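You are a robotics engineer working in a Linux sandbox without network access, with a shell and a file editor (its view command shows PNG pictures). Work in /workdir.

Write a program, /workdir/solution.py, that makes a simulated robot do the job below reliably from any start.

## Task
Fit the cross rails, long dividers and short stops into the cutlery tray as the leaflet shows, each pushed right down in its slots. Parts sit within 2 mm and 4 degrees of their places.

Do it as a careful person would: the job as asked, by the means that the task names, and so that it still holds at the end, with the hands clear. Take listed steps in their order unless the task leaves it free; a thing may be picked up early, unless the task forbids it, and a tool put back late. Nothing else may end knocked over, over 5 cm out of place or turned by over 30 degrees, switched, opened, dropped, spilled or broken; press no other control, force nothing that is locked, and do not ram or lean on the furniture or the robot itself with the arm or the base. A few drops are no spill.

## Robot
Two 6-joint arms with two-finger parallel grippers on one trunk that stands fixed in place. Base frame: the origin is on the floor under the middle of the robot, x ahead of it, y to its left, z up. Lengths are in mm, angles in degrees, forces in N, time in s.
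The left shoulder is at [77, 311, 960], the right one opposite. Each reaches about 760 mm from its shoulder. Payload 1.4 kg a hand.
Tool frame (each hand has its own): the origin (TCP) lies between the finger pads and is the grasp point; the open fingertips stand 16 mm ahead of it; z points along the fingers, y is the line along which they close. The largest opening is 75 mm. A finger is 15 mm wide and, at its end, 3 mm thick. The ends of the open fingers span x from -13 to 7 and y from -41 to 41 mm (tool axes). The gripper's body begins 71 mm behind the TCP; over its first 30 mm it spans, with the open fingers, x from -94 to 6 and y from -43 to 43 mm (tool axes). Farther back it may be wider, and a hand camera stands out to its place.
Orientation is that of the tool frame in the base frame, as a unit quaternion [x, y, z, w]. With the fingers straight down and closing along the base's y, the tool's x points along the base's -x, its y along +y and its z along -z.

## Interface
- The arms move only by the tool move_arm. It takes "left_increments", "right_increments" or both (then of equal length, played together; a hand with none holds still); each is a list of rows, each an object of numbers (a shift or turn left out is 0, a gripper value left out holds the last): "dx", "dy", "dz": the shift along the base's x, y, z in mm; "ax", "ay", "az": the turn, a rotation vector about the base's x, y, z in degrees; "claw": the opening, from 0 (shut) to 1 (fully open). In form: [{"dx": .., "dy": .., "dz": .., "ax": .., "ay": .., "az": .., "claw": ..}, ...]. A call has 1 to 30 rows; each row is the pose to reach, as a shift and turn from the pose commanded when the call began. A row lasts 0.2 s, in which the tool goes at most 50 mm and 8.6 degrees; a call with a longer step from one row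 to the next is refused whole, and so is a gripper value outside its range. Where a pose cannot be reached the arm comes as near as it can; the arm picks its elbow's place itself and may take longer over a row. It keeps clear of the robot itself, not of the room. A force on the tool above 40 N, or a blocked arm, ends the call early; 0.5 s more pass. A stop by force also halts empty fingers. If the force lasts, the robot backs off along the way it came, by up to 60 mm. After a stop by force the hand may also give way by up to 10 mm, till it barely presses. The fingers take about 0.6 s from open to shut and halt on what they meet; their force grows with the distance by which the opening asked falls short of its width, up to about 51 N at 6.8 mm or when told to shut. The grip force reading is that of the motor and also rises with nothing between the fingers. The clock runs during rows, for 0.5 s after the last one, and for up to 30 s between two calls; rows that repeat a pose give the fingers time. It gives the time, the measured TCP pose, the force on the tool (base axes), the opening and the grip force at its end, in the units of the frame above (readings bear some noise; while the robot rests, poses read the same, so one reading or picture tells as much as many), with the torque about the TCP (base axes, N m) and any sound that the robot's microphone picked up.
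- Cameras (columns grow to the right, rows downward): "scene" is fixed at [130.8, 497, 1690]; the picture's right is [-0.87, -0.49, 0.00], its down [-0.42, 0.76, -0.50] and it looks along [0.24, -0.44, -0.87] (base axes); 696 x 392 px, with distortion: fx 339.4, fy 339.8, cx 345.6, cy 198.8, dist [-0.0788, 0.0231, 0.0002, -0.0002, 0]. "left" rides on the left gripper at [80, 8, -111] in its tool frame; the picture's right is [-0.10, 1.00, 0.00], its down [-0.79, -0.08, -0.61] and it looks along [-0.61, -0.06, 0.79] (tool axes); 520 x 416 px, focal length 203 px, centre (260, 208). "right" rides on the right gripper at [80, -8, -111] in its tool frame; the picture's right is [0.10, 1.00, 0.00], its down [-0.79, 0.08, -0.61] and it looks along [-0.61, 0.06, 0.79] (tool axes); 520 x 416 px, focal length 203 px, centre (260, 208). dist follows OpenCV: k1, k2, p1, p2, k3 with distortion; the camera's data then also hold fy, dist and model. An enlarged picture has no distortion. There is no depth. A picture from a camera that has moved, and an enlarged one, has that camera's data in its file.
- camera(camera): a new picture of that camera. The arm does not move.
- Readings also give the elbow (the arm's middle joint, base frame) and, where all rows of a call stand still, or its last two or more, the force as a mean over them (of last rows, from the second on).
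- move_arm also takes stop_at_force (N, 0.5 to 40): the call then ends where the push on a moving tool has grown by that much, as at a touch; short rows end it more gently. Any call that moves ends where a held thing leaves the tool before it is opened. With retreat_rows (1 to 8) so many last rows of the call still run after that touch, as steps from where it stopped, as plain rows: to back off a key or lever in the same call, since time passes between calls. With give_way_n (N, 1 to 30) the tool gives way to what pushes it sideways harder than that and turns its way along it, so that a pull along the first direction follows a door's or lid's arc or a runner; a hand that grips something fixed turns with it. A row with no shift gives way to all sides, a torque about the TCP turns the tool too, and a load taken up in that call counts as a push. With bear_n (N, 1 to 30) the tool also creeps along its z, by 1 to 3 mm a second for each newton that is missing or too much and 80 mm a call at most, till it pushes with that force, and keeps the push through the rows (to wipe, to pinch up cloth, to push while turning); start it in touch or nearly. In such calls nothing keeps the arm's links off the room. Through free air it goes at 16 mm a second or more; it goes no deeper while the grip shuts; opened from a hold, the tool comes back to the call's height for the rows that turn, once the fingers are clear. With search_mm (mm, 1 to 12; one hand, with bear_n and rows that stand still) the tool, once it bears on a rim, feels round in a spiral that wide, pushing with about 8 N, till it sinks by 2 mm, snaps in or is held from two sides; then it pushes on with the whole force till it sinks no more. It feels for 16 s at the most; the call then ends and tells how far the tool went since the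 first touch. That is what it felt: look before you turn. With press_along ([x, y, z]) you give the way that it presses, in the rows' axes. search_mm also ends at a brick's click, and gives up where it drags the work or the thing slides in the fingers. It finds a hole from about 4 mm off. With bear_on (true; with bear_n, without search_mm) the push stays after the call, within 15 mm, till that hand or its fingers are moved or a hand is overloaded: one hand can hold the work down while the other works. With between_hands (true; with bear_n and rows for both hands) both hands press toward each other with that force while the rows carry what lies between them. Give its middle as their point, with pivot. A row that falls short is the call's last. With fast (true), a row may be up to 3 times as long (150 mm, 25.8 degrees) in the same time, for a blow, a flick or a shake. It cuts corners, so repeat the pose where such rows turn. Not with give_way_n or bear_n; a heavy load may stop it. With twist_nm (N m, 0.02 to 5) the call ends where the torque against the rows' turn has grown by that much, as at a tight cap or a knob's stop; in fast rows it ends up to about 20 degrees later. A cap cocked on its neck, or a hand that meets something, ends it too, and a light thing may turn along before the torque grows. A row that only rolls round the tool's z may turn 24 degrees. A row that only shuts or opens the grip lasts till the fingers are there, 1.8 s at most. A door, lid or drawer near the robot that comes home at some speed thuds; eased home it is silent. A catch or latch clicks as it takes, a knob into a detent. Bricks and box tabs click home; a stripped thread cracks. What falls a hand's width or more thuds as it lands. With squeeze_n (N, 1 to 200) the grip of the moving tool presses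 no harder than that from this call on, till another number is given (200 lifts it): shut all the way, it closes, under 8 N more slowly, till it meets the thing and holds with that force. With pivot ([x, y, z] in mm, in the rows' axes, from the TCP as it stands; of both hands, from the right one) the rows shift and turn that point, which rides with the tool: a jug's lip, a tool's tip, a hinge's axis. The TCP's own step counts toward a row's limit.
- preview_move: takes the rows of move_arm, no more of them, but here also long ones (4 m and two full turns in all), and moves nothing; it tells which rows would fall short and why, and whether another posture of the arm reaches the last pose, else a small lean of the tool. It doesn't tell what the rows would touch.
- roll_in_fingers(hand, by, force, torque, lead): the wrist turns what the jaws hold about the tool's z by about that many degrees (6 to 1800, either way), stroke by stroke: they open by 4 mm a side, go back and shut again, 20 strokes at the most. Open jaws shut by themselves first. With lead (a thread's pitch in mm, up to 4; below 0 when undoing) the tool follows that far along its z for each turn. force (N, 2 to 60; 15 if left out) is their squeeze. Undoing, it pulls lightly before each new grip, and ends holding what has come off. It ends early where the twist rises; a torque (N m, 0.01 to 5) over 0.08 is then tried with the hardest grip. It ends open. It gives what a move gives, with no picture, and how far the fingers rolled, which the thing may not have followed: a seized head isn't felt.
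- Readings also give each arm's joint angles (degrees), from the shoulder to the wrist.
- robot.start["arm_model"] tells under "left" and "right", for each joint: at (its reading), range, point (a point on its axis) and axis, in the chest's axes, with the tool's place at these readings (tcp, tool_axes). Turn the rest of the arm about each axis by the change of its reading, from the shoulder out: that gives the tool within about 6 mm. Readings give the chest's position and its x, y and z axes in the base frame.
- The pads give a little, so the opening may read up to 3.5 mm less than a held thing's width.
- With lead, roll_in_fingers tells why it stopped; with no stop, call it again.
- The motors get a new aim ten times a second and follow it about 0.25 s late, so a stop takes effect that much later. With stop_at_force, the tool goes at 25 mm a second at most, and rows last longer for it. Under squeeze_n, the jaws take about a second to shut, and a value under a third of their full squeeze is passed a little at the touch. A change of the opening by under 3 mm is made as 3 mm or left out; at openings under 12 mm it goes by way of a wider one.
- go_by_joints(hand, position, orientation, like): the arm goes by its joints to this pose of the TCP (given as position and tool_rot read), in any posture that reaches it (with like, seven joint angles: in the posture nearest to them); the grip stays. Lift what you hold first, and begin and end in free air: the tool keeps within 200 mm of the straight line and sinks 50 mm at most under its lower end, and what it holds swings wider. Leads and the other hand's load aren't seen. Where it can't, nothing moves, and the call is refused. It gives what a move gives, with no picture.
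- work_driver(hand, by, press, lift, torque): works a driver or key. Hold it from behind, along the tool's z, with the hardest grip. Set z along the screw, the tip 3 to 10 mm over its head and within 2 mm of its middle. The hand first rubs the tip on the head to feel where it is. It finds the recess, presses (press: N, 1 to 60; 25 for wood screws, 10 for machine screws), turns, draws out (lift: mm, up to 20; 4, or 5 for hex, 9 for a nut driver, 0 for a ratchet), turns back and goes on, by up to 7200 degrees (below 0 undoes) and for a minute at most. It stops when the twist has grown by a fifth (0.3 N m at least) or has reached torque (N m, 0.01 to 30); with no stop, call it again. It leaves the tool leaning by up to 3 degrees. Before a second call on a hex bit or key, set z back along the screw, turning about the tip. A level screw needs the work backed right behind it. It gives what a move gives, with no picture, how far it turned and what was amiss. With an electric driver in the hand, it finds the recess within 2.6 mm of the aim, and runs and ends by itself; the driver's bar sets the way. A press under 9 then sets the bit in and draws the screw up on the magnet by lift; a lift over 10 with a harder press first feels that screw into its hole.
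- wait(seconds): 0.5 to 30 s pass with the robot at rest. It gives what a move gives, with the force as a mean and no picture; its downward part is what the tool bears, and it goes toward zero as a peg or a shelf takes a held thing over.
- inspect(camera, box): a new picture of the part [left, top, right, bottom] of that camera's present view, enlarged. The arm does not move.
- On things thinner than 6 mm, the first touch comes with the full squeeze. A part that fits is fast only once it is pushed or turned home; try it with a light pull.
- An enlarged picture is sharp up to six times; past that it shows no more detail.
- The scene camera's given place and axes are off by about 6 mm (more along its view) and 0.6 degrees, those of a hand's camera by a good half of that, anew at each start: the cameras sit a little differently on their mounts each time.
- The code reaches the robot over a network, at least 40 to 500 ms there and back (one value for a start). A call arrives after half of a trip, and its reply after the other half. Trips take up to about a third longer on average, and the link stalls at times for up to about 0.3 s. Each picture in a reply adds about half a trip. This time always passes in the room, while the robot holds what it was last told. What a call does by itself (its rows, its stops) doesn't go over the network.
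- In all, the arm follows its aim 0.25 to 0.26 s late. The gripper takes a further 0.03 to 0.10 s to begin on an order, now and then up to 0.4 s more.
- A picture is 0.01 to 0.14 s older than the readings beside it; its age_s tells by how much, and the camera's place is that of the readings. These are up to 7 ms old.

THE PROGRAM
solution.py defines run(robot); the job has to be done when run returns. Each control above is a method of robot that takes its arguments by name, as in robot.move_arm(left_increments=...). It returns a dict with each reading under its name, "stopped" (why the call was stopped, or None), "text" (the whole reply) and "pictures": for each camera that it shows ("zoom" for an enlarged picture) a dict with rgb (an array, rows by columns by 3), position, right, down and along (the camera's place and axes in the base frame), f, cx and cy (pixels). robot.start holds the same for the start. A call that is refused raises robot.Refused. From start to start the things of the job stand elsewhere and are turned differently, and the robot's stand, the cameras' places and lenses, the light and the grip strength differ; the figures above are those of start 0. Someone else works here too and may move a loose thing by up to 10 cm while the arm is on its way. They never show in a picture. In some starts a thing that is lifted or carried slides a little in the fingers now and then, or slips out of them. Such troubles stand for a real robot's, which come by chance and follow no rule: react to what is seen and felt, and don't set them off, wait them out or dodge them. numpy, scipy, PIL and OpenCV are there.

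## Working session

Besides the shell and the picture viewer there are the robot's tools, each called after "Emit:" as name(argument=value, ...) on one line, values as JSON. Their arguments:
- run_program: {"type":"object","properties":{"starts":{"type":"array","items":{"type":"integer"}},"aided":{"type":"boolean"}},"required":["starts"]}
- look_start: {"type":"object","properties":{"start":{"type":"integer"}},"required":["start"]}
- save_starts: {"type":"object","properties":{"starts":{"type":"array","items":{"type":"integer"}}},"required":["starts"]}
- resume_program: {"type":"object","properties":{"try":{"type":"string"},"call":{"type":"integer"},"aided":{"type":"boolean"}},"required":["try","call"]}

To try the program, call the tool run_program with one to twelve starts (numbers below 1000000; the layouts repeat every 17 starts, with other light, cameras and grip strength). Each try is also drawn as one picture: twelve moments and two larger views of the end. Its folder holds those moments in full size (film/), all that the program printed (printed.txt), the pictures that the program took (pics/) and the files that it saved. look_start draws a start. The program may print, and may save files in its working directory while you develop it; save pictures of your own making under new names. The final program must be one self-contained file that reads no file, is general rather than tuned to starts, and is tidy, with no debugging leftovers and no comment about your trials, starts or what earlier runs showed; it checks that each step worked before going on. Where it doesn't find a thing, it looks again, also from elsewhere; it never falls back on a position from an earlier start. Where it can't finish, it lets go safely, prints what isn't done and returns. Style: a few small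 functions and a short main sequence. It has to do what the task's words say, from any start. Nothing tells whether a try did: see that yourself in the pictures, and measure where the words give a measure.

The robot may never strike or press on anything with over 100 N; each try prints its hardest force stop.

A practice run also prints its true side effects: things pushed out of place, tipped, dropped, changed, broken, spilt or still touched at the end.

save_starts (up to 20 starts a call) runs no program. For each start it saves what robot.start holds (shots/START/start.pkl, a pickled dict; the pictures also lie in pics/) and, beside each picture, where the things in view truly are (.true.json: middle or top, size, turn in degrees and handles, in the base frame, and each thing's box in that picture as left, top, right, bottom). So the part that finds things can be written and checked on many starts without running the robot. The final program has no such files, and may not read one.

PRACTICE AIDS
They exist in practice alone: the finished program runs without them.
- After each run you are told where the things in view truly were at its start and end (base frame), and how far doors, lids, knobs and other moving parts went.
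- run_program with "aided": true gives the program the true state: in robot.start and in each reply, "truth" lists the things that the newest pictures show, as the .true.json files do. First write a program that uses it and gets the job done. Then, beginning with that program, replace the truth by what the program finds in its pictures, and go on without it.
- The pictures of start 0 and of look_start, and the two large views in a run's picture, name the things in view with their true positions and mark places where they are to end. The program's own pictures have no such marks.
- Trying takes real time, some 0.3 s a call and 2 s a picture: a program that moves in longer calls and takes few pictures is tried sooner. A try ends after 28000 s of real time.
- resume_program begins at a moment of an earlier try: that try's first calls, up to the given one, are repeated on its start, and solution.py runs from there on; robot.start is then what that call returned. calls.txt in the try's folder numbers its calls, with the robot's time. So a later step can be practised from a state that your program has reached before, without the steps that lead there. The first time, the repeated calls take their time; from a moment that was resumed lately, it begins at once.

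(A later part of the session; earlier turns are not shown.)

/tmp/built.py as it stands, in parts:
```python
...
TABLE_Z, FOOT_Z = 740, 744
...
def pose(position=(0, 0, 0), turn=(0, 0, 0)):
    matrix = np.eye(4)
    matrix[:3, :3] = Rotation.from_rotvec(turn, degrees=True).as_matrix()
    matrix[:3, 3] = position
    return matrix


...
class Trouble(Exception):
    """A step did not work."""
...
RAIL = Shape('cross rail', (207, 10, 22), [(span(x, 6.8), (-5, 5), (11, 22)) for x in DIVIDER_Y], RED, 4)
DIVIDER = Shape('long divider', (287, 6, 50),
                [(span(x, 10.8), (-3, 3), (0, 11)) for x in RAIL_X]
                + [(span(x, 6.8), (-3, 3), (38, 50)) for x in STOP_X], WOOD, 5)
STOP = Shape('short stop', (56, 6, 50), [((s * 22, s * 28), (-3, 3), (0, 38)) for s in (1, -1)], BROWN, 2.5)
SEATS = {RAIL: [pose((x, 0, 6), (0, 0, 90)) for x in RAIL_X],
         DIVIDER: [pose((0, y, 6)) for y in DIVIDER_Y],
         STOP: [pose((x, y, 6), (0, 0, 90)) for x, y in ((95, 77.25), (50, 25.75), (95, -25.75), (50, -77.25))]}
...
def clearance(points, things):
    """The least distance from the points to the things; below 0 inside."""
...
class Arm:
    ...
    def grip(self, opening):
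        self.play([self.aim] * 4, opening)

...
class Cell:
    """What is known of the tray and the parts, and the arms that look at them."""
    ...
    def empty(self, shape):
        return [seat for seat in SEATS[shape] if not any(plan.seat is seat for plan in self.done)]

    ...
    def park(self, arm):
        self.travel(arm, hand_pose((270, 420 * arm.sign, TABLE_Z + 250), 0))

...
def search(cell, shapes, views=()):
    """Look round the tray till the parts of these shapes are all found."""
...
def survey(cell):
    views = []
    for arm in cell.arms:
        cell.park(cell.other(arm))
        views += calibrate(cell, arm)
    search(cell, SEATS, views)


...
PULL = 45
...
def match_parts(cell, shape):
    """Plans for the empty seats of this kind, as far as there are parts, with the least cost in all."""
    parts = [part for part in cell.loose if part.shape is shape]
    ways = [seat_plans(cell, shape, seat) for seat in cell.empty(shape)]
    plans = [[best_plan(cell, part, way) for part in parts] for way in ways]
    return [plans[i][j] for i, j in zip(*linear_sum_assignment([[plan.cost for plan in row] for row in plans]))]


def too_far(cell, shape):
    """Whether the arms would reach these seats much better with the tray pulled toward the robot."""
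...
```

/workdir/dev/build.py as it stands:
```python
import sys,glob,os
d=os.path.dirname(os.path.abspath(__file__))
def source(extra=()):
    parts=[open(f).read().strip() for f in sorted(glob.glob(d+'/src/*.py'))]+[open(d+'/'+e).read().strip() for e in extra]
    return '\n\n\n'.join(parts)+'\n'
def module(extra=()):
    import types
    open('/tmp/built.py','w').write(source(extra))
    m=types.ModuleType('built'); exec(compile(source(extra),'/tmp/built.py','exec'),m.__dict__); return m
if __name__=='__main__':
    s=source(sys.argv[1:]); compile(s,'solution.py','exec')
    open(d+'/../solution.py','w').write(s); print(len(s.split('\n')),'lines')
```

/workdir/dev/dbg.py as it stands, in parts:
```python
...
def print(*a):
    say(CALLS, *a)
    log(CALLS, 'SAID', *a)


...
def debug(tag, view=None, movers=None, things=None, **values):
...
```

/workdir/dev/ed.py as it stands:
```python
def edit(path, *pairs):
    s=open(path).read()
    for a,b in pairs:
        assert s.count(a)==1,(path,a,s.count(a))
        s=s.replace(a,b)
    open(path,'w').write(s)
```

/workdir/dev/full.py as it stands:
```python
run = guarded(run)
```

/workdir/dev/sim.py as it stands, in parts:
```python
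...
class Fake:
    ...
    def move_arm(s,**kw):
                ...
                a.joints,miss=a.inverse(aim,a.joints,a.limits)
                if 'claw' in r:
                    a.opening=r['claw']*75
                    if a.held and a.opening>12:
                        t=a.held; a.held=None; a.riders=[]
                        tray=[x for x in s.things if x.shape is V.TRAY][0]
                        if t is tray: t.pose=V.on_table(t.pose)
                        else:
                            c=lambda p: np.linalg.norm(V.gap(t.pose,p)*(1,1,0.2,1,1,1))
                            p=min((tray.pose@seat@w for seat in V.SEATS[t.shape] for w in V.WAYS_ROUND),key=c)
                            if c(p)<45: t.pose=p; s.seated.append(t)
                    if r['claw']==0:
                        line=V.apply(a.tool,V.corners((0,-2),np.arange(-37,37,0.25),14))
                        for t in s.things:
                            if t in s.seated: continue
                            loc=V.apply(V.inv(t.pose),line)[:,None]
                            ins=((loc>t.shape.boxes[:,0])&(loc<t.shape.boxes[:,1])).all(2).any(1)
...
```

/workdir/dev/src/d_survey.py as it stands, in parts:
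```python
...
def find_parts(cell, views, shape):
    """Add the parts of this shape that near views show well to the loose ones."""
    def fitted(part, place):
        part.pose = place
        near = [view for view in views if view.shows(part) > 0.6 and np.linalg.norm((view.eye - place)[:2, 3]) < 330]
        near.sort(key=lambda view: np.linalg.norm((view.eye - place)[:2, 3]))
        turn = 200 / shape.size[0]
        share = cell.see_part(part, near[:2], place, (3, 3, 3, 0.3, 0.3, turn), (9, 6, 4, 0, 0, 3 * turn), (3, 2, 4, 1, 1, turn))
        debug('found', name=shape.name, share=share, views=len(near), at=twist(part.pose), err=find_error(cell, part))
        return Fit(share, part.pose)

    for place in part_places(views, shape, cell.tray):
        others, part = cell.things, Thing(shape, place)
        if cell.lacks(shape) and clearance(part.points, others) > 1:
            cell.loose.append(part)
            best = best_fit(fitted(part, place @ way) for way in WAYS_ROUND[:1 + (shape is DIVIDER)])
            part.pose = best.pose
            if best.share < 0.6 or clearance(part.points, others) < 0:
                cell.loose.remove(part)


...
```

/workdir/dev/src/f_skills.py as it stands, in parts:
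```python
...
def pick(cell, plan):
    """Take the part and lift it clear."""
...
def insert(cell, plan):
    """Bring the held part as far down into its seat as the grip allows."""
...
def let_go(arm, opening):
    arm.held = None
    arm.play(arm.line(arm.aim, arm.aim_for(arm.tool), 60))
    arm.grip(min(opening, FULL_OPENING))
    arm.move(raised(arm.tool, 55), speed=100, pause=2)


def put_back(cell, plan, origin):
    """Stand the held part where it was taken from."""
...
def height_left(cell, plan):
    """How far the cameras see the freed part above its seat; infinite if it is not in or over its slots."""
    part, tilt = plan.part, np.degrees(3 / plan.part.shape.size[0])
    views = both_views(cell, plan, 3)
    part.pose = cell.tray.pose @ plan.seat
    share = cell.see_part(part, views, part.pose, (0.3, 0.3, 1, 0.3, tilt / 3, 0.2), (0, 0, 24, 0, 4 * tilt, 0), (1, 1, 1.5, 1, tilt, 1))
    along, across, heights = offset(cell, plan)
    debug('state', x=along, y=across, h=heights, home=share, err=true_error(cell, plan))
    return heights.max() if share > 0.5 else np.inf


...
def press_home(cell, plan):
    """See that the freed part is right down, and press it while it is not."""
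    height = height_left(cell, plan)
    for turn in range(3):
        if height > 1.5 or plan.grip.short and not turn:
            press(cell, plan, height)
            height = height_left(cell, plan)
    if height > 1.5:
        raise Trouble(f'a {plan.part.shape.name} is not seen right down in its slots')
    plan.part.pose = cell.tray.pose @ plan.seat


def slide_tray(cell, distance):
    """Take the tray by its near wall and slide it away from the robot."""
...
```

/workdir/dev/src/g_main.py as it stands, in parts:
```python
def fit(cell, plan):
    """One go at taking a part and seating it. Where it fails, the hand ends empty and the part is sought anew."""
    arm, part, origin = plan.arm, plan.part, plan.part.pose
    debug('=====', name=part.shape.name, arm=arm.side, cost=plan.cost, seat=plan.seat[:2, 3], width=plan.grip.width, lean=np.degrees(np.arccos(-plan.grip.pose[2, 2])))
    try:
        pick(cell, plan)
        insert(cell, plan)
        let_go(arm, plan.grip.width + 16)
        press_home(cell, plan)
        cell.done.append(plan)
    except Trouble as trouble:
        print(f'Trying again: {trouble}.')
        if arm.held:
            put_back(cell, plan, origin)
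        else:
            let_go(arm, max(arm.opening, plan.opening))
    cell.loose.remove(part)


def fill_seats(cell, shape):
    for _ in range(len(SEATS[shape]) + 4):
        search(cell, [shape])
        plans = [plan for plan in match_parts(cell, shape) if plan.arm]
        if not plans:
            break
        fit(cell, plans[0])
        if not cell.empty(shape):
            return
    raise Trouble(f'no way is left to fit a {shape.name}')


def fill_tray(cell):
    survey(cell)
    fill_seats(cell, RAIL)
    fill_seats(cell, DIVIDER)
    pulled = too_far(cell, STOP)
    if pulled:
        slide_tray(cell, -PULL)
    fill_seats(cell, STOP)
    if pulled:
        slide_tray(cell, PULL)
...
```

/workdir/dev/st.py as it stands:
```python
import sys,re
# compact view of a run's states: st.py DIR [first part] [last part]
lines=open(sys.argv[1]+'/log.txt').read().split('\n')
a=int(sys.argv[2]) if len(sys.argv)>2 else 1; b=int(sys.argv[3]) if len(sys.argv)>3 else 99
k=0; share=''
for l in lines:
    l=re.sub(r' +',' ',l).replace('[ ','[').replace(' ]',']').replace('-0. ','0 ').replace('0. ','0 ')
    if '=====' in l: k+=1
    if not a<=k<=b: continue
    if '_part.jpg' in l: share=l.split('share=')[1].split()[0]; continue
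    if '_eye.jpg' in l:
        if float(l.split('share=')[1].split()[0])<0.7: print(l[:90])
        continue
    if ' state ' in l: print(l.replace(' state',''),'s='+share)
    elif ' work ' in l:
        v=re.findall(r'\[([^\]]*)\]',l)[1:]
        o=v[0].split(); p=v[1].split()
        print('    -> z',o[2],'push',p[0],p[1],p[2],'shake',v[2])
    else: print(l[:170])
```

View /tmp/m.jpg

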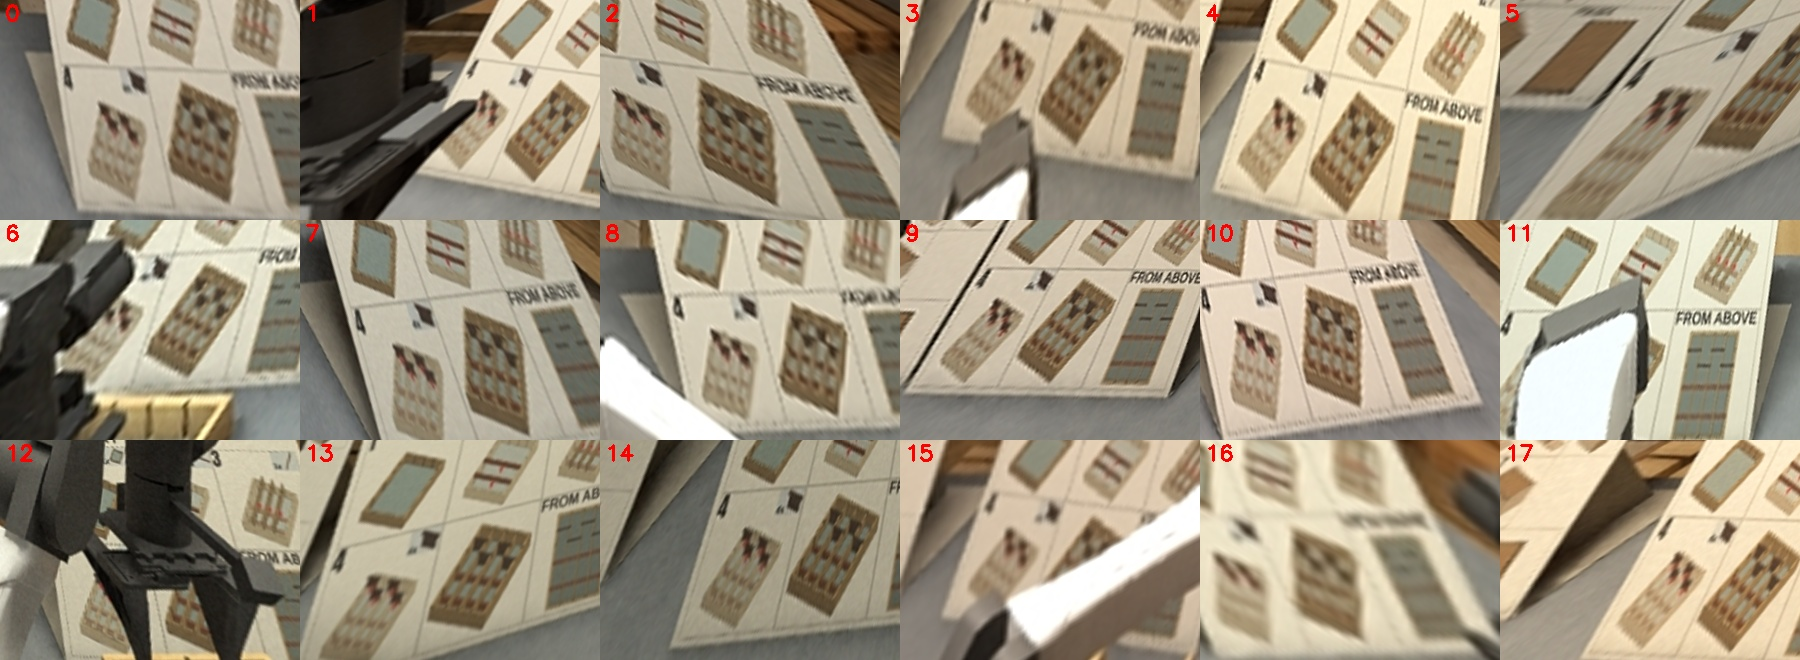

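```bash
cd /workdir/dev; python3 - <<'E'
from ed import edit
edit('src/f_skills.py',("""    if height > 1.5:
        raise Trouble(f'a {plan.part.shape.name} is not seen right down in its slots')
    plan.part.pose = cell.tray.pose @ plan.seat
""","""    return height
"""),('''    """See that the freed part is right down, and press it while it is not."""''','''    """Press the freed part while it is not seen right down; gives the height that is left."""'''))
open('src/g_main.py','w').write('''def fit(cell, plan):
    """One go at taking a part and seating it. Where it fails, the hand ends empty and the part is sought anew."""
    arm, part, origin = plan.arm, plan.part, plan.part.pose
    debug('=====', name=part.shape.name, arm=arm.side, cost=plan.cost, seat=plan.seat[:2, 3], width=plan.grip.width, lean=np.degrees(np.arccos(-plan.grip.pose[2, 2])))
    try:
        pick(cell, plan)
        insert(cell, plan)
        let_go(arm, plan.grip.width + 16)
        height = press_home(cell, plan)
    except Trouble as trouble:
        print(f'Trying again: {trouble}.')
        if arm.held:
            put_back(cell, plan, origin)
        else:
            let_go(arm, max(arm.opening, plan.opening))
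        cell.loose.remove(part)
        return
    if 2 < height < np.inf:
        print(f'Trying again: a {part.shape.name} hangs in its slots.')
        return
    if height == np.inf:
        print(f'A {part.shape.name} went into its slots, but the cameras do not confirm that it stayed there.')
    part.pose = cell.tray.pose @ plan.seat
    cell.loose.remove(part)
    cell.done.append(plan)


def fill_seats(cell, shape):
    for _ in range(len(SEATS[shape]) + 4):
        search(cell, [shape])
        plans = [plan for plan in match_parts(cell, shape) if plan.arm]
        if not plans:
            break
        fit(cell, plans[0])
        if not cell.empty(shape):
            return
    raise Trouble(f'no way is left to fit a {shape.name}')


def fill_tray(cell):
    survey(cell)
    fill_seats(cell, RAIL)
    fill_seats(cell, DIVIDER)
    pulled = too_far(cell, STOP)
    if pulled:
        slide_tray(cell, -PULL)
    try:
        fill_seats(cell, STOP)
    finally:
        if pulled:
            slide_tray(cell, PULL)


def run(robot):
    cell = Cell(robot)
    try:
        fill_tray(cell)
    except (Trouble, robot.Refused) as trouble:
        print(f'Stopped: {trouble}.')
    for arm in cell.arms:
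        cell.park(arm)
    left = [f'{len(cell.empty(shape))} {shape.name}' for shape in SEATS if cell.empty(shape)]
    print('Not fitted: ' + ', '.join(left) if left else 'All nine parts are seated.')
''')
edit('sim.py',("(1,1,0.2,1,1,1)","(0.5,0.5,0.1,1,1,1)"),("c(p)<45","c(p)<80"))
E
time python3 sim.py 0 dbg.py full.py 2>&1 | tail -20; python3 st.py /tmp/sim 3| cut -c1-150 | grep -v -- '->' | grep -v peak | grep -v ' x=' | head -40
```

```text
[239] Trying again: the fingers missed a short stop.
[404] Stopped: no way is left to fit a short stop.
[406] Not fitted: 1 short stop
[83] ===== name=long divider arm=right cost=8.13 seat=[0 51.5] width=6.0 lean=45.0
[91] shut miss=[0 0 0 0 0 -0.] w=5.15
[94] post tool=[425.5 275.7 1031.1] heading=-60.0 joints=[-8.9 6.4 91.3 62.5 48.7 -61.5] cost=5.42 options=34
[113] ===== name=long divider arm=right cost=5.0 seat=[0 0.] width=6.0 lean=40.0
[120] shut miss=[0 0 0 0 0 -0.] w=5.15
[123] post tool=[425.1 250.8 1031.1] heading=-60.0 joints=[-4.5 4.9 93.2 58.7 50.3 -56.1] cost=4.78 options=34
[142] ===== name=long divider arm=right cost=3.75 seat=[0 -51.5] width=6.0 lean=30.0
[149] shut miss=[0 0 0 0 0 -0.] w=5.15
[152] post tool=[503.1 174.9 984.] heading=-75.0 joints=[5.7 28.5 72.8 59.4 48.6 -62.] cost=4.65 options=32
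[173] post tool=[544. 146.6 911.6] heading=-90.0 joints=[7.9 51.5 50.1 70.7 45.6 -79.] cost=2.63 options=42
[181] tray held w=9.15 miss=[0 0 0 0 0 0.]
[185] post tool=[498.6 146.2 911.6] heading=-90.0 joints=[8.8 38.2 73.2 60.1 45.7 -77.8] cost=2.77 options=46
[187] tray slid tray=[500.1 35.6 740 0 0 -0.]
[187] ===== name=short stop arm=left cost=13.51 seat=[95. 77.2] width=56.0 lean=35.0
[187] post tool=[441.3 142.8 947.] heading=-30.0 joints=[22.3 22.3 85.2 52.7 87.5 -7.4] cost=2.55 options=45
[195] shut miss=[0 0 0 0 0 0.] w=55.15
[198] post tool=[328. -52.9 1032.] heading=30.0 joints=[46.8 -9.1 109.7 35.7 101.8 12.1] cost=8.82 options=30
[230] ===== name=short stop arm=left cost=10.38 seat=[50 25.8] width=56.0 lean=35.0
[231] post tool=[469.4 142.6 946.8] heading=-30.0 joints=[20.9 27.3 78.5 53.9 87. -8.4] cost=2.19 options=48
[239] shut miss=[0 0 0 0 0 -0.] w=49.15
[239] SAID Trying again: the fingers missed a short stop.
[246] found name=short stop share=0.35 views=1 at=[378. 156. 744. 0 0 2.9] err=[51.2 -39.7 -1. 0 0 93.]
[246] found name=short stop share=0.25 views=1 at=[423. 156. 744. 0 0 2.9] err=[51.2 5.3 -1. 0 0 93.]
[250] found name=short stop share=0.29 views=2 at=[372. 156. 744. 0 0 2.9] err=[51.3 -45.7 -1. 0 0 93.]
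[250] found name=short stop share=0.53 views=1 at=[605.4 146.8 748.9 0 0 6.8] err=[60 22.7 3.9 0 0 96.9]
[254] found name=short stop share=0.57 views=2 at=[608.8 146.5 749.4 0 0 4.6] err=[60.4 26.1 4.4 0 0 94.7]
[254] found name=short stop share=0.29 views=2 at=[372. 156. 744. 0 0 2.9] err=[51.3 -45.7 -1. 0 0 93.]
[258] found name=short stop share=0.57 views=2 at=[608.8 146.5 749.4 0 0 4.6] err=[60.4 26.1 4.4 0 0 94.7]
[258] found name=short stop share=0.29 views=2 at=[372. 156. 744. 0 0 2.9] err=[51.3 -45.7 -1. 0 0 93.]
[258] found name=short stop share=0.37 views=4 at=[540 156. 744. 0 0 2.9] err=[51. 12.3 -1. 0 0 93.]
[262] found name=short stop share=0.57 views=2 at=[608.8 146.5 749.4 0 0 4.6] err=[60.4 26.1 4.4 0 0 94.7]
[262] found name=short stop share=0.29 views=3 at=[372. 159. 744. 0 0 2.9] err=[48.3 -45.7 -1. 0 0 93.]
[262] found name=short stop share=0.61 views=2 at=[612.4 -78.3 751.7 -0.1 0 -2.8] err=[285.2 30.2 6.7 0 0 87.3]
[262] ===== name=short stop arm=left cost=10.38 seat=[50 25.8] width=56.0 lean=35.0
[262] post tool=[492.7 160.6 932.2] heading=-30.0 joints=[16.3 21.2 93.4 33.2 82.6 -11.7] cost=2.61 options=43
[270] shut miss=[0 0 0 0 0 0.] w=55.15
[273] post tool=[345.4 -129.3 1032.] heading=45.0 joints=[26.3 -16. 115.3 37.2 77. -13.7] cost=10.03 options=33
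[309] found name=short stop share=0.21 views=1 at=[378. 156. 744. 0 0 2.9] err=[52.3 -41.9 -1. 0 0 92.9]
[309] found name=short stop share=0.31 views=1 at=[537. 156. 744. 0 0 2.9] err=[52.1 7.1 -1. 0 0 92.9]
[309] found name=short stop share=0.22 views=1 at=[594. 156. 744. 0 0 2.9] err=[52. 9.1 -1. 0 0 92.9]
real	3m26.360s
user	3m7.827s
sys	0m9.004s
```

```bash
cd /workdir/dev; python3 - <<'E'
from ed import edit
edit('src/d_survey.py',("if best.share < 0.6 or clearance(part.points, others) < 0:","if best.share < 0.6 or part.pose[2, 3] > FOOT_Z + 5 or clearance(part.points, others) < 0:"))
E
python3 build.py dbg.py full.py
```

```text
1454 lines
```

Emit:
run_program(starts=[4,14,6,17,9,3], aided=true)

```text
start 4: the program ran to its end; ended at 353 s after 217 calls; force stops 0; side effects: none; picture: runs/019_start4/film.png
truly, at the start (base frame, mm): cutlery tray middle [545.0, 35.0, 768.0], turned -90.0 degrees; cross rail middle [545.0, -120.0, 756.0], turned 0.0 degrees; cross rail middle [545.0, -160.0, 756.0], turned 0.0 degrees; long divider middle [545.0, -200.0, 770.0], turned -90.0 degrees; long divider middle [545.0, -240.0, 770.0], turned -90.0 degrees; long divider middle [514.0, -312.0, 765.0], turned -92.0 degrees; short stop middle [463.0, 207.0, 770.0], turned -90.0 degrees; short stop middle [518.0, 207.0, 770.0], turned -90.0 degrees; short stop middle [573.0, 207.0, 770.0], turned -90.0 degrees; short stop middle [628.0, 207.0, 770.0], turned -90.0 degrees; brown mailer front wall middle [408.0, 520.0, 741.0], turned to 0.0 degrees (shut 90.0, open 0.0); brown mailer right front ear middle [409.0, 410.0, 741.0], turned to -0.0 degrees (shut 90.0, open 0.0); brown mailer left front ear middle [409.0, 630.0, 741.0], turned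 to -0.0 degrees (shut 90.0, open 0.0); brown mailer middle [495.0, 520.0, 741.0], turned -90.0 degrees; brown mailer right outer wall middle [495.0, 401.0, 741.0], turned to -0.0 degrees (shut 90.0, open 0.0); brown mailer right wall top middle [495.0, 367.0, 741.0], turned to 0.0 degrees (shut 90.0, open 0.0)
truly, at the end (base frame, mm): cutlery tray middle [545.0, 35.0, 768.0], turned -90.0 degrees; cross rail middle [535.0, 35.0, 757.0], turned 90.0 degrees; cross rail middle [455.0, 35.0, 757.0], turned 90.0 degrees; long divider middle [544.0, -17.0, 771.0], turned -90.0 degrees; long divider middle [545.0, -240.0, 770.0], turned -90.0 degrees; long divider middle [545.0, 35.0, 771.0], turned -90.0 degrees; short stop middle [463.0, 207.0, 770.0], turned -90.0 degrees; short stop middle [518.0, 207.0, 770.0], turned -90.0 degrees; short stop middle [573.0, 207.0, 770.0], turned -90.0 degrees; short stop middle [628.0, 207.0, 770.0], turned -90.0 degrees; brown mailer right front ear middle [409.0, 410.0, 741.0], turned to -0.0 degrees (shut 90.0, open 0.0); brown mailer front wall middle [408.0, 520.0, 741.0], turned to 0.0 degrees (shut 90.0, open 0.0); brown mailer right outer wall middle [495.0, 401.0, 741.0], turned to -0.0 degrees (shut 90.0, open 0.0); brown mailer right wall top middle [495.0, 367.0, 741.0], turned to 0.0 degrees (shut 90.0, open 0.0); brown mailer right inner wall middle [495.0, 334.0, 741.0], turned to 0.0 degrees (shut 90.0, open 0.0); brown mailer middle [495.0, 520.0, 741.0], turned -90.0 degrees
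truly, parts that move: brown mailer front wall turns from 90 (shut) to 0 (open) degrees: 0 at the start, 0 to 0 on the way, 0 at the end; brown mailer right front ear turns from 90 (shut) to 0 (open) degrees: -0 at the start, -0 to -0 on the way, -0 at the end; brown mailer left front ear turns from 90 (shut) to 0 (open) degrees: -0 at the start, -0 to -0 on the way, -0 at the end; brown mailer right outer wall turns from 90 (shut) to 0 (open) degrees: -0 at the start, -0 to -0 on the way, -0 at the end; brown mailer right wall top turns from 90 (shut) to 0 (open) degrees: 0 at the start, 0 to 0 on the way, 0 at the end; brown mailer right inner wall turns from 90 (shut) to 0 (open) degrees: 0 at the start, 0 to 0 on the way, 0 at the end; brown mailer right back ear turns from 90 (shut) to 0 (open) degrees: 0 at the start, 0 to 0 on the way, 0 at the end; brown mailer right lid wing turns from 90 (shut) to 0 (open) degrees: 0 at the start, 0 to 0 on the way, 0 at the end
[215] Stopped: no way is left to fit a long divider.
[217] Not fitted: 1 long divider, 4 short stop

start 14: the program ran to its end; ended at 663 s after 460 calls; force stops 0; side effects: none; picture: runs/019_start14/film.png
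truly, at the start (base frame, mm): cutlery tray middle [545.0, 35.0, 768.0], turned -90.0 degrees; cross rail middle [545.0, -120.0, 756.0], turned 0.0 degrees; cross rail middle [545.0, -160.0, 756.0], turned 0.0 degrees; long divider middle [545.0, -200.0, 770.0], turned -90.0 degrees; long divider middle [545.0, -240.0, 770.0], turned -90.0 degrees; long divider middle [547.0, -304.0, 765.0], turned -90.0 degrees; short stop middle [463.0, 207.0, 770.0], turned -90.0 degrees; short stop middle [518.0, 207.0, 770.0], turned -90.0 degrees; short stop middle [573.0, 207.0, 770.0], turned -90.0 degrees; short stop middle [628.0, 207.0, 770.0], turned -90.0 degrees; brown mailer front wall middle [408.0, 520.0, 741.0], turned to 0.0 degrees (shut 90.0, open 0.0); brown mailer right front ear middle [409.0, 410.0, 741.0], turned to -0.0 degrees (shut 90.0, open 0.0); brown mailer left front ear middle [409.0, 630.0, 741.0], turned to -0.0 degrees (shut 90.0, open 0.0); brown mailer middle [495.0, 520.0, 741.0], turned -90.0 degrees; brown mailer right outer wall middle [495.0, 401.0, 741.0], turned to -0.0 degrees (shut 90.0, open 0.0); brown mailer right wall top middle [495.0, 367.0, 741.0], turned to 0.0 degrees (shut 90.0, open 0.0)
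truly, at the end (base frame, mm): cutlery tray middle [539.0, 38.0, 768.0], turned -90.0 degrees; cross rail middle [528.0, 38.0, 757.0], turned 90.0 degrees; cross rail middle [448.0, 37.0, 757.0], turned 90.0 degrees; long divider middle [538.0, 90.0, 771.0], turned -90.0 degrees; long divider middle [538.0, 38.0, 771.0], turned -90.0 degrees; long divider middle [539.0, -13.0, 771.0], turned -90.0 degrees; short stop middle [588.0, 65.0, 771.0], turned -90.0 degrees; short stop middle [633.0, 116.0, 772.0], turned -90.0 degrees; short stop middle [589.0, -40.0, 771.0], turned -89.0 degrees; short stop middle [634.0, 13.0, 772.0], turned -89.0 degrees; brown mailer right front ear middle [409.0, 410.0, 741.0], turned to -0.0 degrees (shut 90.0, open 0.0); brown mailer front wall middle [408.0, 520.0, 741.0], turned to 0.0 degrees (shut 90.0, open 0.0); brown mailer right outer wall middle [495.0, 401.0, 741.0], turned to -0.0 degrees (shut 90.0, open 0.0); brown mailer right wall top middle [495.0, 367.0, 741.0], turned to 0.0 degrees (shut 90.0, open 0.0); brown mailer right inner wall middle [495.0, 334.0, 741.0], turned to 0.0 degrees (shut 90.0, open 0.0); brown mailer middle [495.0, 520.0, 741.0], turned -90.0 degrees
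truly, parts that move: brown mailer front wall turns from 90 (shut) to 0 (open) degrees: 0 at the start, 0 to 0 on the way, 0 at the end; brown mailer right front ear turns from 90 (shut) to 0 (open) degrees: -0 at the start, -0 to -0 on the way, -0 at the end; brown mailer left front ear turns from 90 (shut) to 0 (open) degrees: -0 at the start, -0 to -0 on the way, -0 at the end; brown mailer right outer wall turns from 90 (shut) to 0 (open) degrees: -0 at the start, -0 to -0 on the way, -0 at the end; brown mailer right wall top turns from 90 (shut) to 0 (open) degrees: 0 at the start, 0 to 0 on the way, 0 at the end; brown mailer right inner wall turns from 90 (shut) to 0 (open) degrees: 0 at the start, 0 to 0 on the way, 0 at the end; brown mailer right back ear turns from 90 (shut) to 0 (open) degrees: 0 at the start, 0 to 0 on the way, 0 at the end; brown mailer right lid wing turns from 90 (shut) to 0 (open) degrees: 0 at the start, 0 to 0 on the way, 0 at the end
[460] All nine parts are seated.

start 6: the program ran to its end; ended at 695 s after 448 calls; force stops 0; side effects: none; picture: runs/019_start6/film.png
truly, at the start (base frame, mm): cutlery tray middle [393.0, -185.0, 768.0], turned -91.0 degrees; cross rail middle [345.0, -320.0, 756.0], turned 0.0 degrees; cross rail middle [345.0, -360.0, 756.0], turned 0.0 degrees; long divider middle [345.0, -400.0, 770.0], turned -90.0 degrees; long divider middle [345.0, -440.0, 770.0], turned -90.0 degrees; long divider middle [353.0, -507.0, 765.0], turned -90.0 degrees; short stop middle [263.0, 7.0, 770.0], turned -90.0 degrees; short stop middle [318.0, 7.0, 770.0], turned -90.0 degrees; short stop middle [373.0, 7.0, 770.0], turned -90.0 degrees; short stop middle [428.0, 7.0, 770.0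], turned -90.0 degrees; brown mailer right inner wall middle [295.0, 134.0, 741.0], turned to 0.0 degrees (shut 90.0, open 0.0); brown mailer right wall top middle [295.0, 167.0, 741.0], turned to 0.0 degrees (shut 90.0, open 0.0); brown mailer right outer wall middle [295.0, 201.0, 741.0], turned to -0.0 degrees (shut 90.0, open 0.0); brown mailer right front ear middle [209.0, 210.0, 741.0], turned to -0.0 degrees (shut 90.0, open 0.0); brown mailer right back ear middle [381.0, 210.0, 741.0], turned to 0.0 degrees (shut 90.0, open 0.0); brown mailer right lid wing middle [468.0, 221.0, 741.0], turned to 0.0 degrees (shut 90.0, open 0.0)
truly, at the end (base frame, mm): cutlery tray middle [393.0, -185.0, 768.0], turned -91.0 degrees; cross rail middle [383.0, -185.0, 757.0], turned 89.0 degrees; cross rail middle [303.0, -184.0, 757.0], turned 89.0 degrees; long divider middle [393.0, -133.0, 771.0], turned -91.0 degrees; long divider middle [392.0, -185.0, 771.0], turned -91.0 degrees; long divider middle [392.0, -236.0, 771.0], turned -91.0 degrees; short stop middle [442.0, -262.0, 771.0], turned -91.0 degrees; short stop middle [487.0, -211.0, 771.0], turned -91.0 degrees; short stop middle [443.0, -159.0, 771.0], turned -91.0 degrees; short stop middle [489.0, -109.0, 771.0], turned -91.0 degrees; brown mailer left outer wall middle [295.0, 439.0, 741.0], turned to -0.0 degrees (shut 90.0, open 0.0); brown mailer left wall top middle [295.0, 473.0, 741.0], turned to 0.0 degrees (shut 90.0, open 0.0); brown mailer left inner wall middle [295.0, 506.0, 741.0], turned to 0.0 degrees (shut 90.0, open 0.0); brown mailer left front ear middle [209.0, 430.0, 741.0], turned to -0.0 degrees (shut 90.0, open 0.0); brown mailer left back ear middle [381.0, 430.0, 741.0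], turned to 0.0 degrees (shut 90.0, open 0.0); brown mailer middle [295.0, 320.0, 741.0], turned -90.0 degrees
truly, parts that move: brown mailer right inner wall turns from 90 (shut) to 0 (open) degrees: 0 at the start, 0 to 0 on the way, 0 at the end; brown mailer right wall top turns from 90 (shut) to 0 (open) degrees: 0 at the start, 0 to 0 on the way, 0 at the end; brown mailer right outer wall turns from 90 (shut) to 0 (open) degrees: -0 at the start, -0 to -0 on the way, -0 at the end; brown mailer right front ear turns from 90 (shut) to 0 (open) degrees: -0 at the start, -0 to -0 on the way, -0 at the end; brown mailer right back ear turns from 90 (shut) to 0 (open) degrees: 0 at the start, 0 to 0 on the way, 0 at the end; brown mailer right lid wing turns from 90 (shut) to 0 (open) degrees: 0 at the start, 0 to 0 on the way, 0 at the end; brown mailer back wall turns from 90 (shut) to 0 (open) degrees: -0 at the start, -0 to -0 on the way, -0 at the end; brown mailer left outer wall turns from 90 (shut) to 0 (open) degrees: -0 at the start, -0 to -0 on the way, -0 at the end
[448] All nine parts are seated.

start 17: the program ran to its end; ended at 892 s after 575 calls; force stops 0; side effects: none; picture: runs/019_start17/film.png
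truly, at the start (base frame, mm): cutlery tray middle [545.0, 35.0, 768.0], turned -90.0 degrees; cross rail middle [545.0, -120.0, 756.0], turned 0.0 degrees; cross rail middle [545.0, -160.0, 756.0], turned 0.0 degrees; long divider middle [545.0, -200.0, 770.0], turned -90.0 degrees; long divider middle [545.0, -240.0, 770.0], turned -90.0 degrees; long divider middle [545.0, -280.0, 770.0], turned -90.0 degrees; short stop middle [463.0, 207.0, 770.0], turned -90.0 degrees; short stop middle [518.0, 207.0, 770.0], turned -90.0 degrees; short stop middle [573.0, 207.0, 770.0], turned -90.0 degrees; short stop middle [628.0, 207.0, 770.0], turned -90.0 degrees; brown mailer front wall middle [408.0, 520.0, 741.0], turned to 0.0 degrees (shut 90.0, open 0.0); brown mailer right front ear middle [409.0, 410.0, 741.0], turned to -0.0 degrees (shut 90.0, open 0.0); brown mailer left front ear middle [409.0, 630.0, 741.0], turned to -0.0 degrees (shut 90.0, open 0.0); brown mailer middle [495.0, 520.0, 741.0], turned -90.0 degrees; brown mailer right outer wall middle [495.0, 401.0, 741.0], turned to -0.0 degrees (shut 90.0, open 0.0); brown mailer right wall top middle [495.0, 367.0, 741.0], turned to 0.0 degrees (shut 90.0, open 0.0)
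truly, at the end (base frame, mm): cutlery tray middle [539.0, 38.0, 768.0], turned -89.0 degrees; cross rail middle [528.0, 38.0, 757.0], turned 91.0 degrees; cross rail middle [448.0, 37.0, 757.0], turned 91.0 degrees; long divider middle [538.0, 90.0, 771.0], turned -89.0 degrees; long divider middle [539.0, -13.0, 771.0], turned -89.0 degrees; long divider middle [538.0, 38.0, 771.0], turned -89.0 degrees; short stop middle [588.0, 65.0, 772.0], turned -90.0 degrees; short stop middle [634.0, 15.0, 771.0], turned -89.0 degrees; short stop middle [633.0, 117.0, 772.0], turned -89.0 degrees; short stop middle [560.0, 64.0, 783.0], turned -90.0 degrees; brown mailer right outer wall middle [495.0, 401.0, 741.0], turned to -0.0 degrees (shut 90.0, open 0.0); brown mailer right wall top middle [495.0, 367.0, 741.0], turned to 0.0 degrees (shut 90.0, open 0.0); brown mailer right inner wall middle [495.0, 334.0, 741.0], turned to 0.0 degrees (shut 90.0, open 0.0); brown mailer middle [495.0, 520.0, 741.0], turned -90.0 degrees; brown mailer left front ear middle [409.0, 630.0, 741.0], turned to -0.0 degrees (shut 90.0, open 0.0); brown mailer right back ear middle [581.0, 410.0, 741.0], turned to 0.0 degrees (shut 90.0, open 0.0)
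truly, parts that move: brown mailer front wall turns from 90 (shut) to 0 (open) degrees: 0 at the start, 0 to 0 on the way, 0 at the end; brown mailer right front ear turns from 90 (shut) to 0 (open) degrees: -0 at the start, -0 to -0 on the way, -0 at the end; brown mailer left front ear turns from 90 (shut) to 0 (open) degrees: -0 at the start, -0 to -0 on the way, -0 at the end; brown mailer right outer wall turns from 90 (shut) to 0 (open) degrees: -0 at the start, -0 to -0 on the way, -0 at the end; brown mailer right wall top turns from 90 (shut) to 0 (open) degrees: 0 at the start, 0 to 0 on the way, 0 at the end; brown mailer right inner wall turns from 90 (shut) to 0 (open) degrees: 0 at the start, 0 to 0 on the way, 0 at the end; brown mailer right back ear turns from 90 (shut) to 0 (open) degrees: 0 at the start, 0 to 0 on the way, 0 at the end; brown mailer right lid wing turns from 90 (shut) to 0 (open) degrees: 0 at the start, 0 to 0 on the way, 0 at the end
[284] Trying again: a short stop is not under the hand.
[376] Trying again: a short stop slipped out of the fingers.
[468] A short stop went into its slots, but the cameras do not confirm that it stayed there.
[573] Stopped: no way is left to fit a short stop.
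[575] Not fitted: 1 short stop

start 9: the program ran to its end; ended at 993 s after 611 calls; force stops 0; side effects: none; picture: runs/019_start9/film.png
truly, at the start (base frame, mm): cutlery tray middle [345.0, -165.0, 768.0], turned -90.0 degrees; cross rail middle [345.0, -320.0, 756.0], turned 0.0 degrees; cross rail middle [329.0, -360.0, 756.0], turned 0.0 degrees; long divider middle [345.0, -400.0, 770.0], turned -90.0 degrees; long divider middle [345.0, -440.0, 770.0], turned -90.0 degrees; long divider middle [386.0, -504.0, 765.0], turned -91.0 degrees; short stop middle [263.0, 7.0, 770.0], turned -90.0 degrees; short stop middle [318.0, 7.0, 770.0], turned -90.0 degrees; short stop middle [373.0, 7.0, 770.0], turned -90.0 degrees; short stop middle [428.0, 7.0, 770.0], turned -90.0 degrees; brown mailer middle [295.0, 320.0, 741.0], turned -90.0 degrees; brown mailer back wall middle [382.0, 320.0, 741.0], turned to -0.0 degrees (shut 90.0, open 0.0); brown mailer left outer wall middle [295.0, 439.0, 741.0], turned to -0.0 degrees (shut 90.0, open 0.0); brown mailer left back ear middle [381.0, 430.0, 741.0], turned to 0.0 degrees (shut 90.0, open 0.0); brown mailer front wall middle [208.0, 320.0, 741.0], turned to 0.0 degrees (shut 90.0, open 0.0); brown mailer left wall top middle [295.0, 473.0, 741.0], turned to 0.0 degrees (shut 90.0, open 0.0)
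truly, at the end (base frame, mm): cutlery tray middle [345.0, -165.0, 768.0], turned -90.0 degrees; cross rail middle [255.0, -165.0, 757.0], turned 90.0 degrees; cross rail middle [335.0, -165.0, 757.0], turned 90.0 degrees; long divider middle [345.0, -113.0, 771.0], turned -90.0 degrees; long divider middle [344.0, -165.0, 771.0], turned -90.0 degrees; long divider middle [345.0, -216.0, 771.0], turned -90.0 degrees; short stop middle [395.0, -242.0, 771.0], turned -90.0 degrees; short stop middle [395.0, -138.0, 771.0], turned -90.0 degrees; short stop middle [439.0, -190.0, 772.0], turned -90.0 degrees; short stop middle [440.0, -88.0, 771.0], turned -90.0 degrees; brown mailer left outer wall middle [295.0, 439.0, 741.0], turned to -0.0 degrees (shut 90.0, open 0.0); brown mailer left wall top middle [295.0, 473.0, 741.0], turned to 0.0 degrees (shut 90.0, open 0.0); brown mailer left front ear middle [209.0, 430.0, 741.0], turned to -0.0 degrees (shut 90.0, open 0.0); brown mailer left inner wall middle [295.0, 506.0, 741.0], turned to 0.0 degrees (shut 90.0, open 0.0); brown mailer left back ear middle [381.0, 430.0, 741.0], turned to 0.0 degrees (shut 90.0, open 0.0); brown mailer middle [295.0, 320.0, 741.0], turned -90.0 degrees
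truly, parts that move: brown mailer back wall turns from 90 (shut) to 0 (open) degrees: -0 at the start, -0 to -0 on the way, -0 at the end; brown mailer left outer wall turns from 90 (shut) to 0 (open) degrees: -0 at the start, -0 to -0 on the way, -0 at the end; brown mailer left back ear turns from 90 (shut) to 0 (open) degrees: 0 at the start, 0 to 0 on the way, 0 at the end; brown mailer front wall turns from 90 (shut) to 0 (open) degrees: 0 at the start, 0 to 0 on the way, 0 at the end; brown mailer left wall top turns from 90 (shut) to 0 (open) degrees: 0 at the start, 0 to 0 on the way, 0 at the end; brown mailer right outer wall turns from 90 (shut) to 0 (open) degrees: -0 at the start, -0 to -0 on the way, -0 at the end; brown mailer right wall top turns from 90 (shut) to 0 (open) degrees: 0 at the start, 0 to 0 on the way, 0 at the end; brown mailer right back ear turns from 90 (shut) to 0 (open) degrees: 0 at the start, 0 to 0 on the way, 0 at the end
[135] Trying again: a cross rail does not go into its slots.
[611] All nine parts are seated.

start 3: the program ran to its end; ended at 540 s after 233 calls; force stops 0; side effects: none; picture: runs/019_start3/film.png
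truly, at the start (base frame, mm): cutlery tray middle [445.0, 35.0, 768.0], turned -90.0 degrees; cross rail middle [445.0, -120.0, 756.0], turned 0.0 degrees; cross rail middle [445.0, -160.0, 756.0], turned 0.0 degrees; long divider middle [445.0, -200.0, 770.0], turned -90.0 degrees; long divider middle [445.0, -240.0, 770.0], turned -90.0 degrees; long divider middle [443.0, -303.0, 765.0], turned -93.0 degrees; short stop middle [363.0, 207.0, 770.0], turned -90.0 degrees; short stop middle [418.0, 207.0, 770.0], turned -90.0 degrees; short stop middle [473.0, 207.0, 770.0], turned -90.0 degrees; short stop middle [528.0, 207.0, 770.0], turned -90.0 degrees; brown mailer right inner wall middle [395.0, 334.0, 741.0], turned to 0.0 degrees (shut 90.0, open 0.0); brown mailer right wall top middle [395.0, 367.0, 741.0], turned to 0.0 degrees (shut 90.0, open 0.0); brown mailer right front ear middle [309.0, 410.0, 741.0], turned to -0.0 degrees (shut 90.0, open 0.0); brown mailer right outer wall middle [395.0, 401.0, 741.0], turned to -0.0 degrees (shut 90.0, open 0.0); brown mailer right back ear middle [481.0, 410.0, 741.0], turned to 0.0 degrees (shut 90.0, open 0.0)
truly, at the end (base frame, mm): cutlery tray middle [460.0, 61.0, 768.0], turned -93.0 degrees; cross rail middle [370.0, 66.0, 770.0], turned 87.0 degrees; cross rail middle [423.0, -156.0, 758.0], turned 0.0 degrees; long divider middle [445.0, -200.0, 770.0], turned -90.0 degrees; long divider middle [445.0, -240.0, 770.0], turned -90.0 degrees; long divider middle [443.0, -303.0, 765.0], turned -93.0 degrees; short stop middle [363.0, 207.0, 770.0], turned -90.0 degrees; short stop middle [418.0, 207.0, 770.0], turned -90.0 degrees; short stop middle [473.0, 207.0, 770.0], turned -90.0 degrees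; short stop middle [528.0, 207.0, 770.0], turned -90.0 degrees; brown mailer right front ear middle [309.0, 410.0, 741.0], turned to -0.0 degrees (shut 90.0, open 0.0); brown mailer front wall middle [308.0, 520.0, 741.0], turned to 0.0 degrees (shut 90.0, open 0.0); brown mailer right outer wall middle [395.0, 401.0, 741.0], turned to -0.0 degrees (shut 90.0, open 0.0); brown mailer right wall top middle [395.0, 367.0, 741.0], turned to 0.0 degrees (shut 90.0, open 0.0); brown mailer right inner wall middle [395.0, 334.0, 741.0], turned to 0.0 degrees (shut 90.0, open 0.0); brown mailer middle [395.0, 520.0, 741.0], turned -90.0 degrees
truly, parts that move: brown mailer right inner wall turns from 90 (shut) to 0 (open) degrees: 0 at the start, 0 to 0 on the way, 0 at the end; brown mailer right wall top turns from 90 (shut) to 0 (open) degrees: 0 at the start, 0 to 0 on the way, 0 at the end; brown mailer right front ear turns from 90 (shut) to 0 (open) degrees: -0 at the start, -0 to -0 on the way, -0 at the end; brown mailer right outer wall turns from 90 (shut) to 0 (open) degrees: -0 at the start, -0 to -0 on the way, -0 at the end; brown mailer right back ear turns from 90 (shut) to 0 (open) degrees: 0 at the start, 0 to 0 on the way, 0 at the end; brown mailer front wall turns from 90 (shut) to 0 (open) degrees: 0 at the start, 0 to 0 on the way, 0 at the end; brown mailer right lid wing turns from 90 (shut) to 0 (open) degrees: 0 at the start, 0 to 0 on the way, 0 at the end
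[41] Trying again: a cross rail slipped out of the fingers.
[108] Trying again: a cross rail slipped out of the fingers.
[140] Trying again: the hand does not get to a cross rail.
[175] Trying again: the fingers missed a cross rail.
[207] Trying again: the hand does not get to a cross rail.
[231] Stopped: no way is left to fit a cross rail.
[233] Not fitted: 2 cross rail, 3 long divider, 4 short stop
```

```bash
cd /workdir/dev; grep -E "found|=====|SAID|NOTE" ../runs/019_start4/log.txt | sed 's/  */ /g' | cut -c1-160 | head -60
```

```text
[26] found name=cross rail share=0.88 views=4 at=[ 534. -173.9 742.6 -0.1 -0.1 -2.1] err=[ 1.7 -1.5 -2.4 -0.1 -0.1 0. ]
[26] found name=cross rail share=0.88 views=5 at=[ 535.6 -133.7 742.4 -0.2 -0.1 -2.1] err=[ 1.8 -1.3 -2.6 -0.2 -0.1 0.1]
[26] found name=long divider share=0.81 views=3 at=[ 532. -212.7 744. 0.1 -0.1 -2.2] err=[ 1.1 -0.4 -1. 0.1 -0.1 -0.1]
[26] found name=long divider share=0.74 views=3 at=[ 531.5 -212.8 744. -0.1 -0.1 177.8] err=[ 0.6 -0.5 -1. -0.1 -0.1 179.9]
[26] found name=long divider share=0.81 views=2 at=[ 531. -253. 743.3 0.1 0.1 -2.4] err=[ 1.6 -0.7 -1.7 0.1 0.1 -0.2]
[26] found name=long divider share=0.88 views=1 at=[ 531. -253.2 745.2 -0.1 -0. 177.6] err=[ 1.6 -0.9 0.2 -0.1 -0. 179.8]
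[26] found name=long divider share=0.04 views=1 at=[261. -3. 744. 0. 0. -55.2] err=[-277.6 199. -1. 0. 0. -53. ]
[26] found name=long divider share=0.03 views=1 at=[261. -3. 744. 0. 0. 124.8] err=[-277.6 199. -1. 0. 0. 127. ]
[26] found name=short stop share=0.88 views=4 at=[519.6 195.9 743.5 -0.1 0. 87.1] err=[ -0.5 0.3 -1.5 -0.1 -0.1 179.2]
[26] found name=short stop share=0.86 views=4 at=[464.2 198. 744.2 -0. -0.1 -92.5] err=[-0.5 -0.1 -0.8 0.1 -0.1 -0.3]
[26] found name=short stop share=0.9 views=3 at=[628.8 191. 744.4 0.1 0.1 -91.9] err=[ 0.3 -0.3 -0.6 0. 0.1 0.2]
[26] found name=short stop share=0.78 views=6 at=[574.4 193.3 744.1 0.1 0. -92. ] err=[ 0. 0.2 -0.9 0.1 0.1 0.2]
[30] found name=long divider share=0.03 views=1 at=[ 363. -456. 744. 0. 0. -76.1] err=[-122.7 -142.2 4. 0. 0. -71.9]
[30] found name=long divider share=0.06 views=1 at=[ 363. -456. 744. 0. 0. 103.9] err=[-122.7 -142.2 4. 0. 0. 108.1]
[30] found name=long divider share=0.0 views=0 at=[273. -21. 744. 0. 0. -78.8] err=[-264.9 181.4 -1. 0. 0. -76.7]
[30] found name=long divider share=0.0 views=0 at=[273. -21. 744. 0. 0. 101.2] err=[-264.9 181.4 -1. 0. 0. 103.3]
[34] found name=long divider share=0.03 views=1 at=[ 363. -456. 744. 0. 0. -76.1] err=[-122.7 -142.2 4. 0. 0. -71.9]
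[34] found name=long divider share=0.06 views=1 at=[ 363. -456. 744. 0. 0. 103.9] err=[-122.7 -142.2 4. 0. 0. 108.1]
[34] found name=long divider share=0.0 views=0 at=[273. -21. 744. 0. 0. -78.8] err=[-264.9 181.4 -1. 0. 0. -76.7]
[34] found name=long divider share=0.0 views=0 at=[273. -21. 744. 0. 0. 101.2] err=[-264.9 181.4 -1. 0. 0. 103.3]
[34] found name=long divider share=0.28 views=1 at=[393. 519. 744. 0. 0. 87.] err=[-165.4 725.6 -1. 0. 0. 89.2]
[34] found name=long divider share=0.22 views=1 at=[393. 519. 744. -0. -0. -93.] err=[-165.4 725.6 -1. -0. -0. -90.8]
[38] found name=long divider share=0.81 views=4 at=[690.2 -30.5 739.9 -0.1 0.1 87.1] err=[152.4 187.7 -5.1 -0.1 0.1 89.3]
[38] found name=long divider share=0.78 views=4 at=[688.2 -37.7 742.4 0.1 0. -91.9] err=[150.6 180.3 -2.6 0.1 0. -89.7]
[38] found name=long divider share=0.03 views=1 at=[ 363. -456. 744. 0. 0. -76.1] err=[-122.7 -142.2 4. 0. 0. -71.9]
[38] found name=long divider share=0.06 views=1 at=[ 363. -456. 744. 0. 0. 103.9] err=[-122.7 -142.2 4. 0. 0. 108.1]
[38] found name=long divider share=0.0 views=0 at=[273. -21. 744. 0. 0. -78.8] err=[-264.9 181.4 -1. 0. 0. -76.7]
[38] found name=long divider share=0.0 views=0 at=[273. -21. 744. 0. 0. 101.2] err=[-264.9 181.4 -1. 0. 0. 103.3]
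[42] found name=long divider share=0.81 views=4 at=[690.2 -30.5 739.9 -0.1 0.1 87.1] err=[152.4 187.7 -5.1 -0.1 0.1 89.3]
[42] found name=long divider share=0.78 views=4 at=[688.2 -37.7 742.4 0.1 0. -91.9] err=[150.6 180.3 -2.6 0.1 0. -89.7]
[42] found name=long divider share=0.02 views=1 at=[ 354. -423. 744. 0. 0. -76.1] err=[-134.1 -110. 4. 0. 0. -71.9]
[42] found name=long divider share=0.02 views=1 at=[ 354. -423. 744. 0. 0. 103.9] err=[-134.1 -110. 4. 0. 0. 108.1]
[42] found name=long divider share=1.0 views=9 at=[518.6 131. 745.3 -0. 0.1 -2.1] err=[-25.2 342.5 0.3 -0. 0.1 0.1]
[42] found name=long divider share=1.0 views=10 at=[518.8 131. 745.3 0. -0.1 177.9] err=[ -25. 342.6 0.3 -0. 0.1 -180. ]
[42] found name=long divider share=0.97 views=4 at=[ 499.4 -325.6 737.7 -0. -0.1 -3.9] err=[ 3.8 -2.3 -2.3 -0. -0.1 0.2]
[42] found name=long divider share=0.89 views=4 at=[ 501. -325.7 737.2 -0.1 -0. 176.1] err=[ 5.4 -2.3 -2.8 0.1 0. -179.7]
[42] ===== name=cross rail arm=right cost=4.3 seat=[-90. 0.] width=10.0 lean=20.0
[86] ===== name=cross rail arm=right cost=15.92 seat=[-10. 0.] width=10.0 lean=45.0
[132] ===== name=long divider arm=right cost=5.0 seat=[0. 0.] width=6.0 lean=40.0
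[173] ===== name=long divider arm=right cost=3.75 seat=[ 0. -51.5] width=6.0 lean=30.0
[215] SAID Stopped: no way is left to fit a long divider.
[217] SAID Not fitted: 1 long divider, 4 short stop
```

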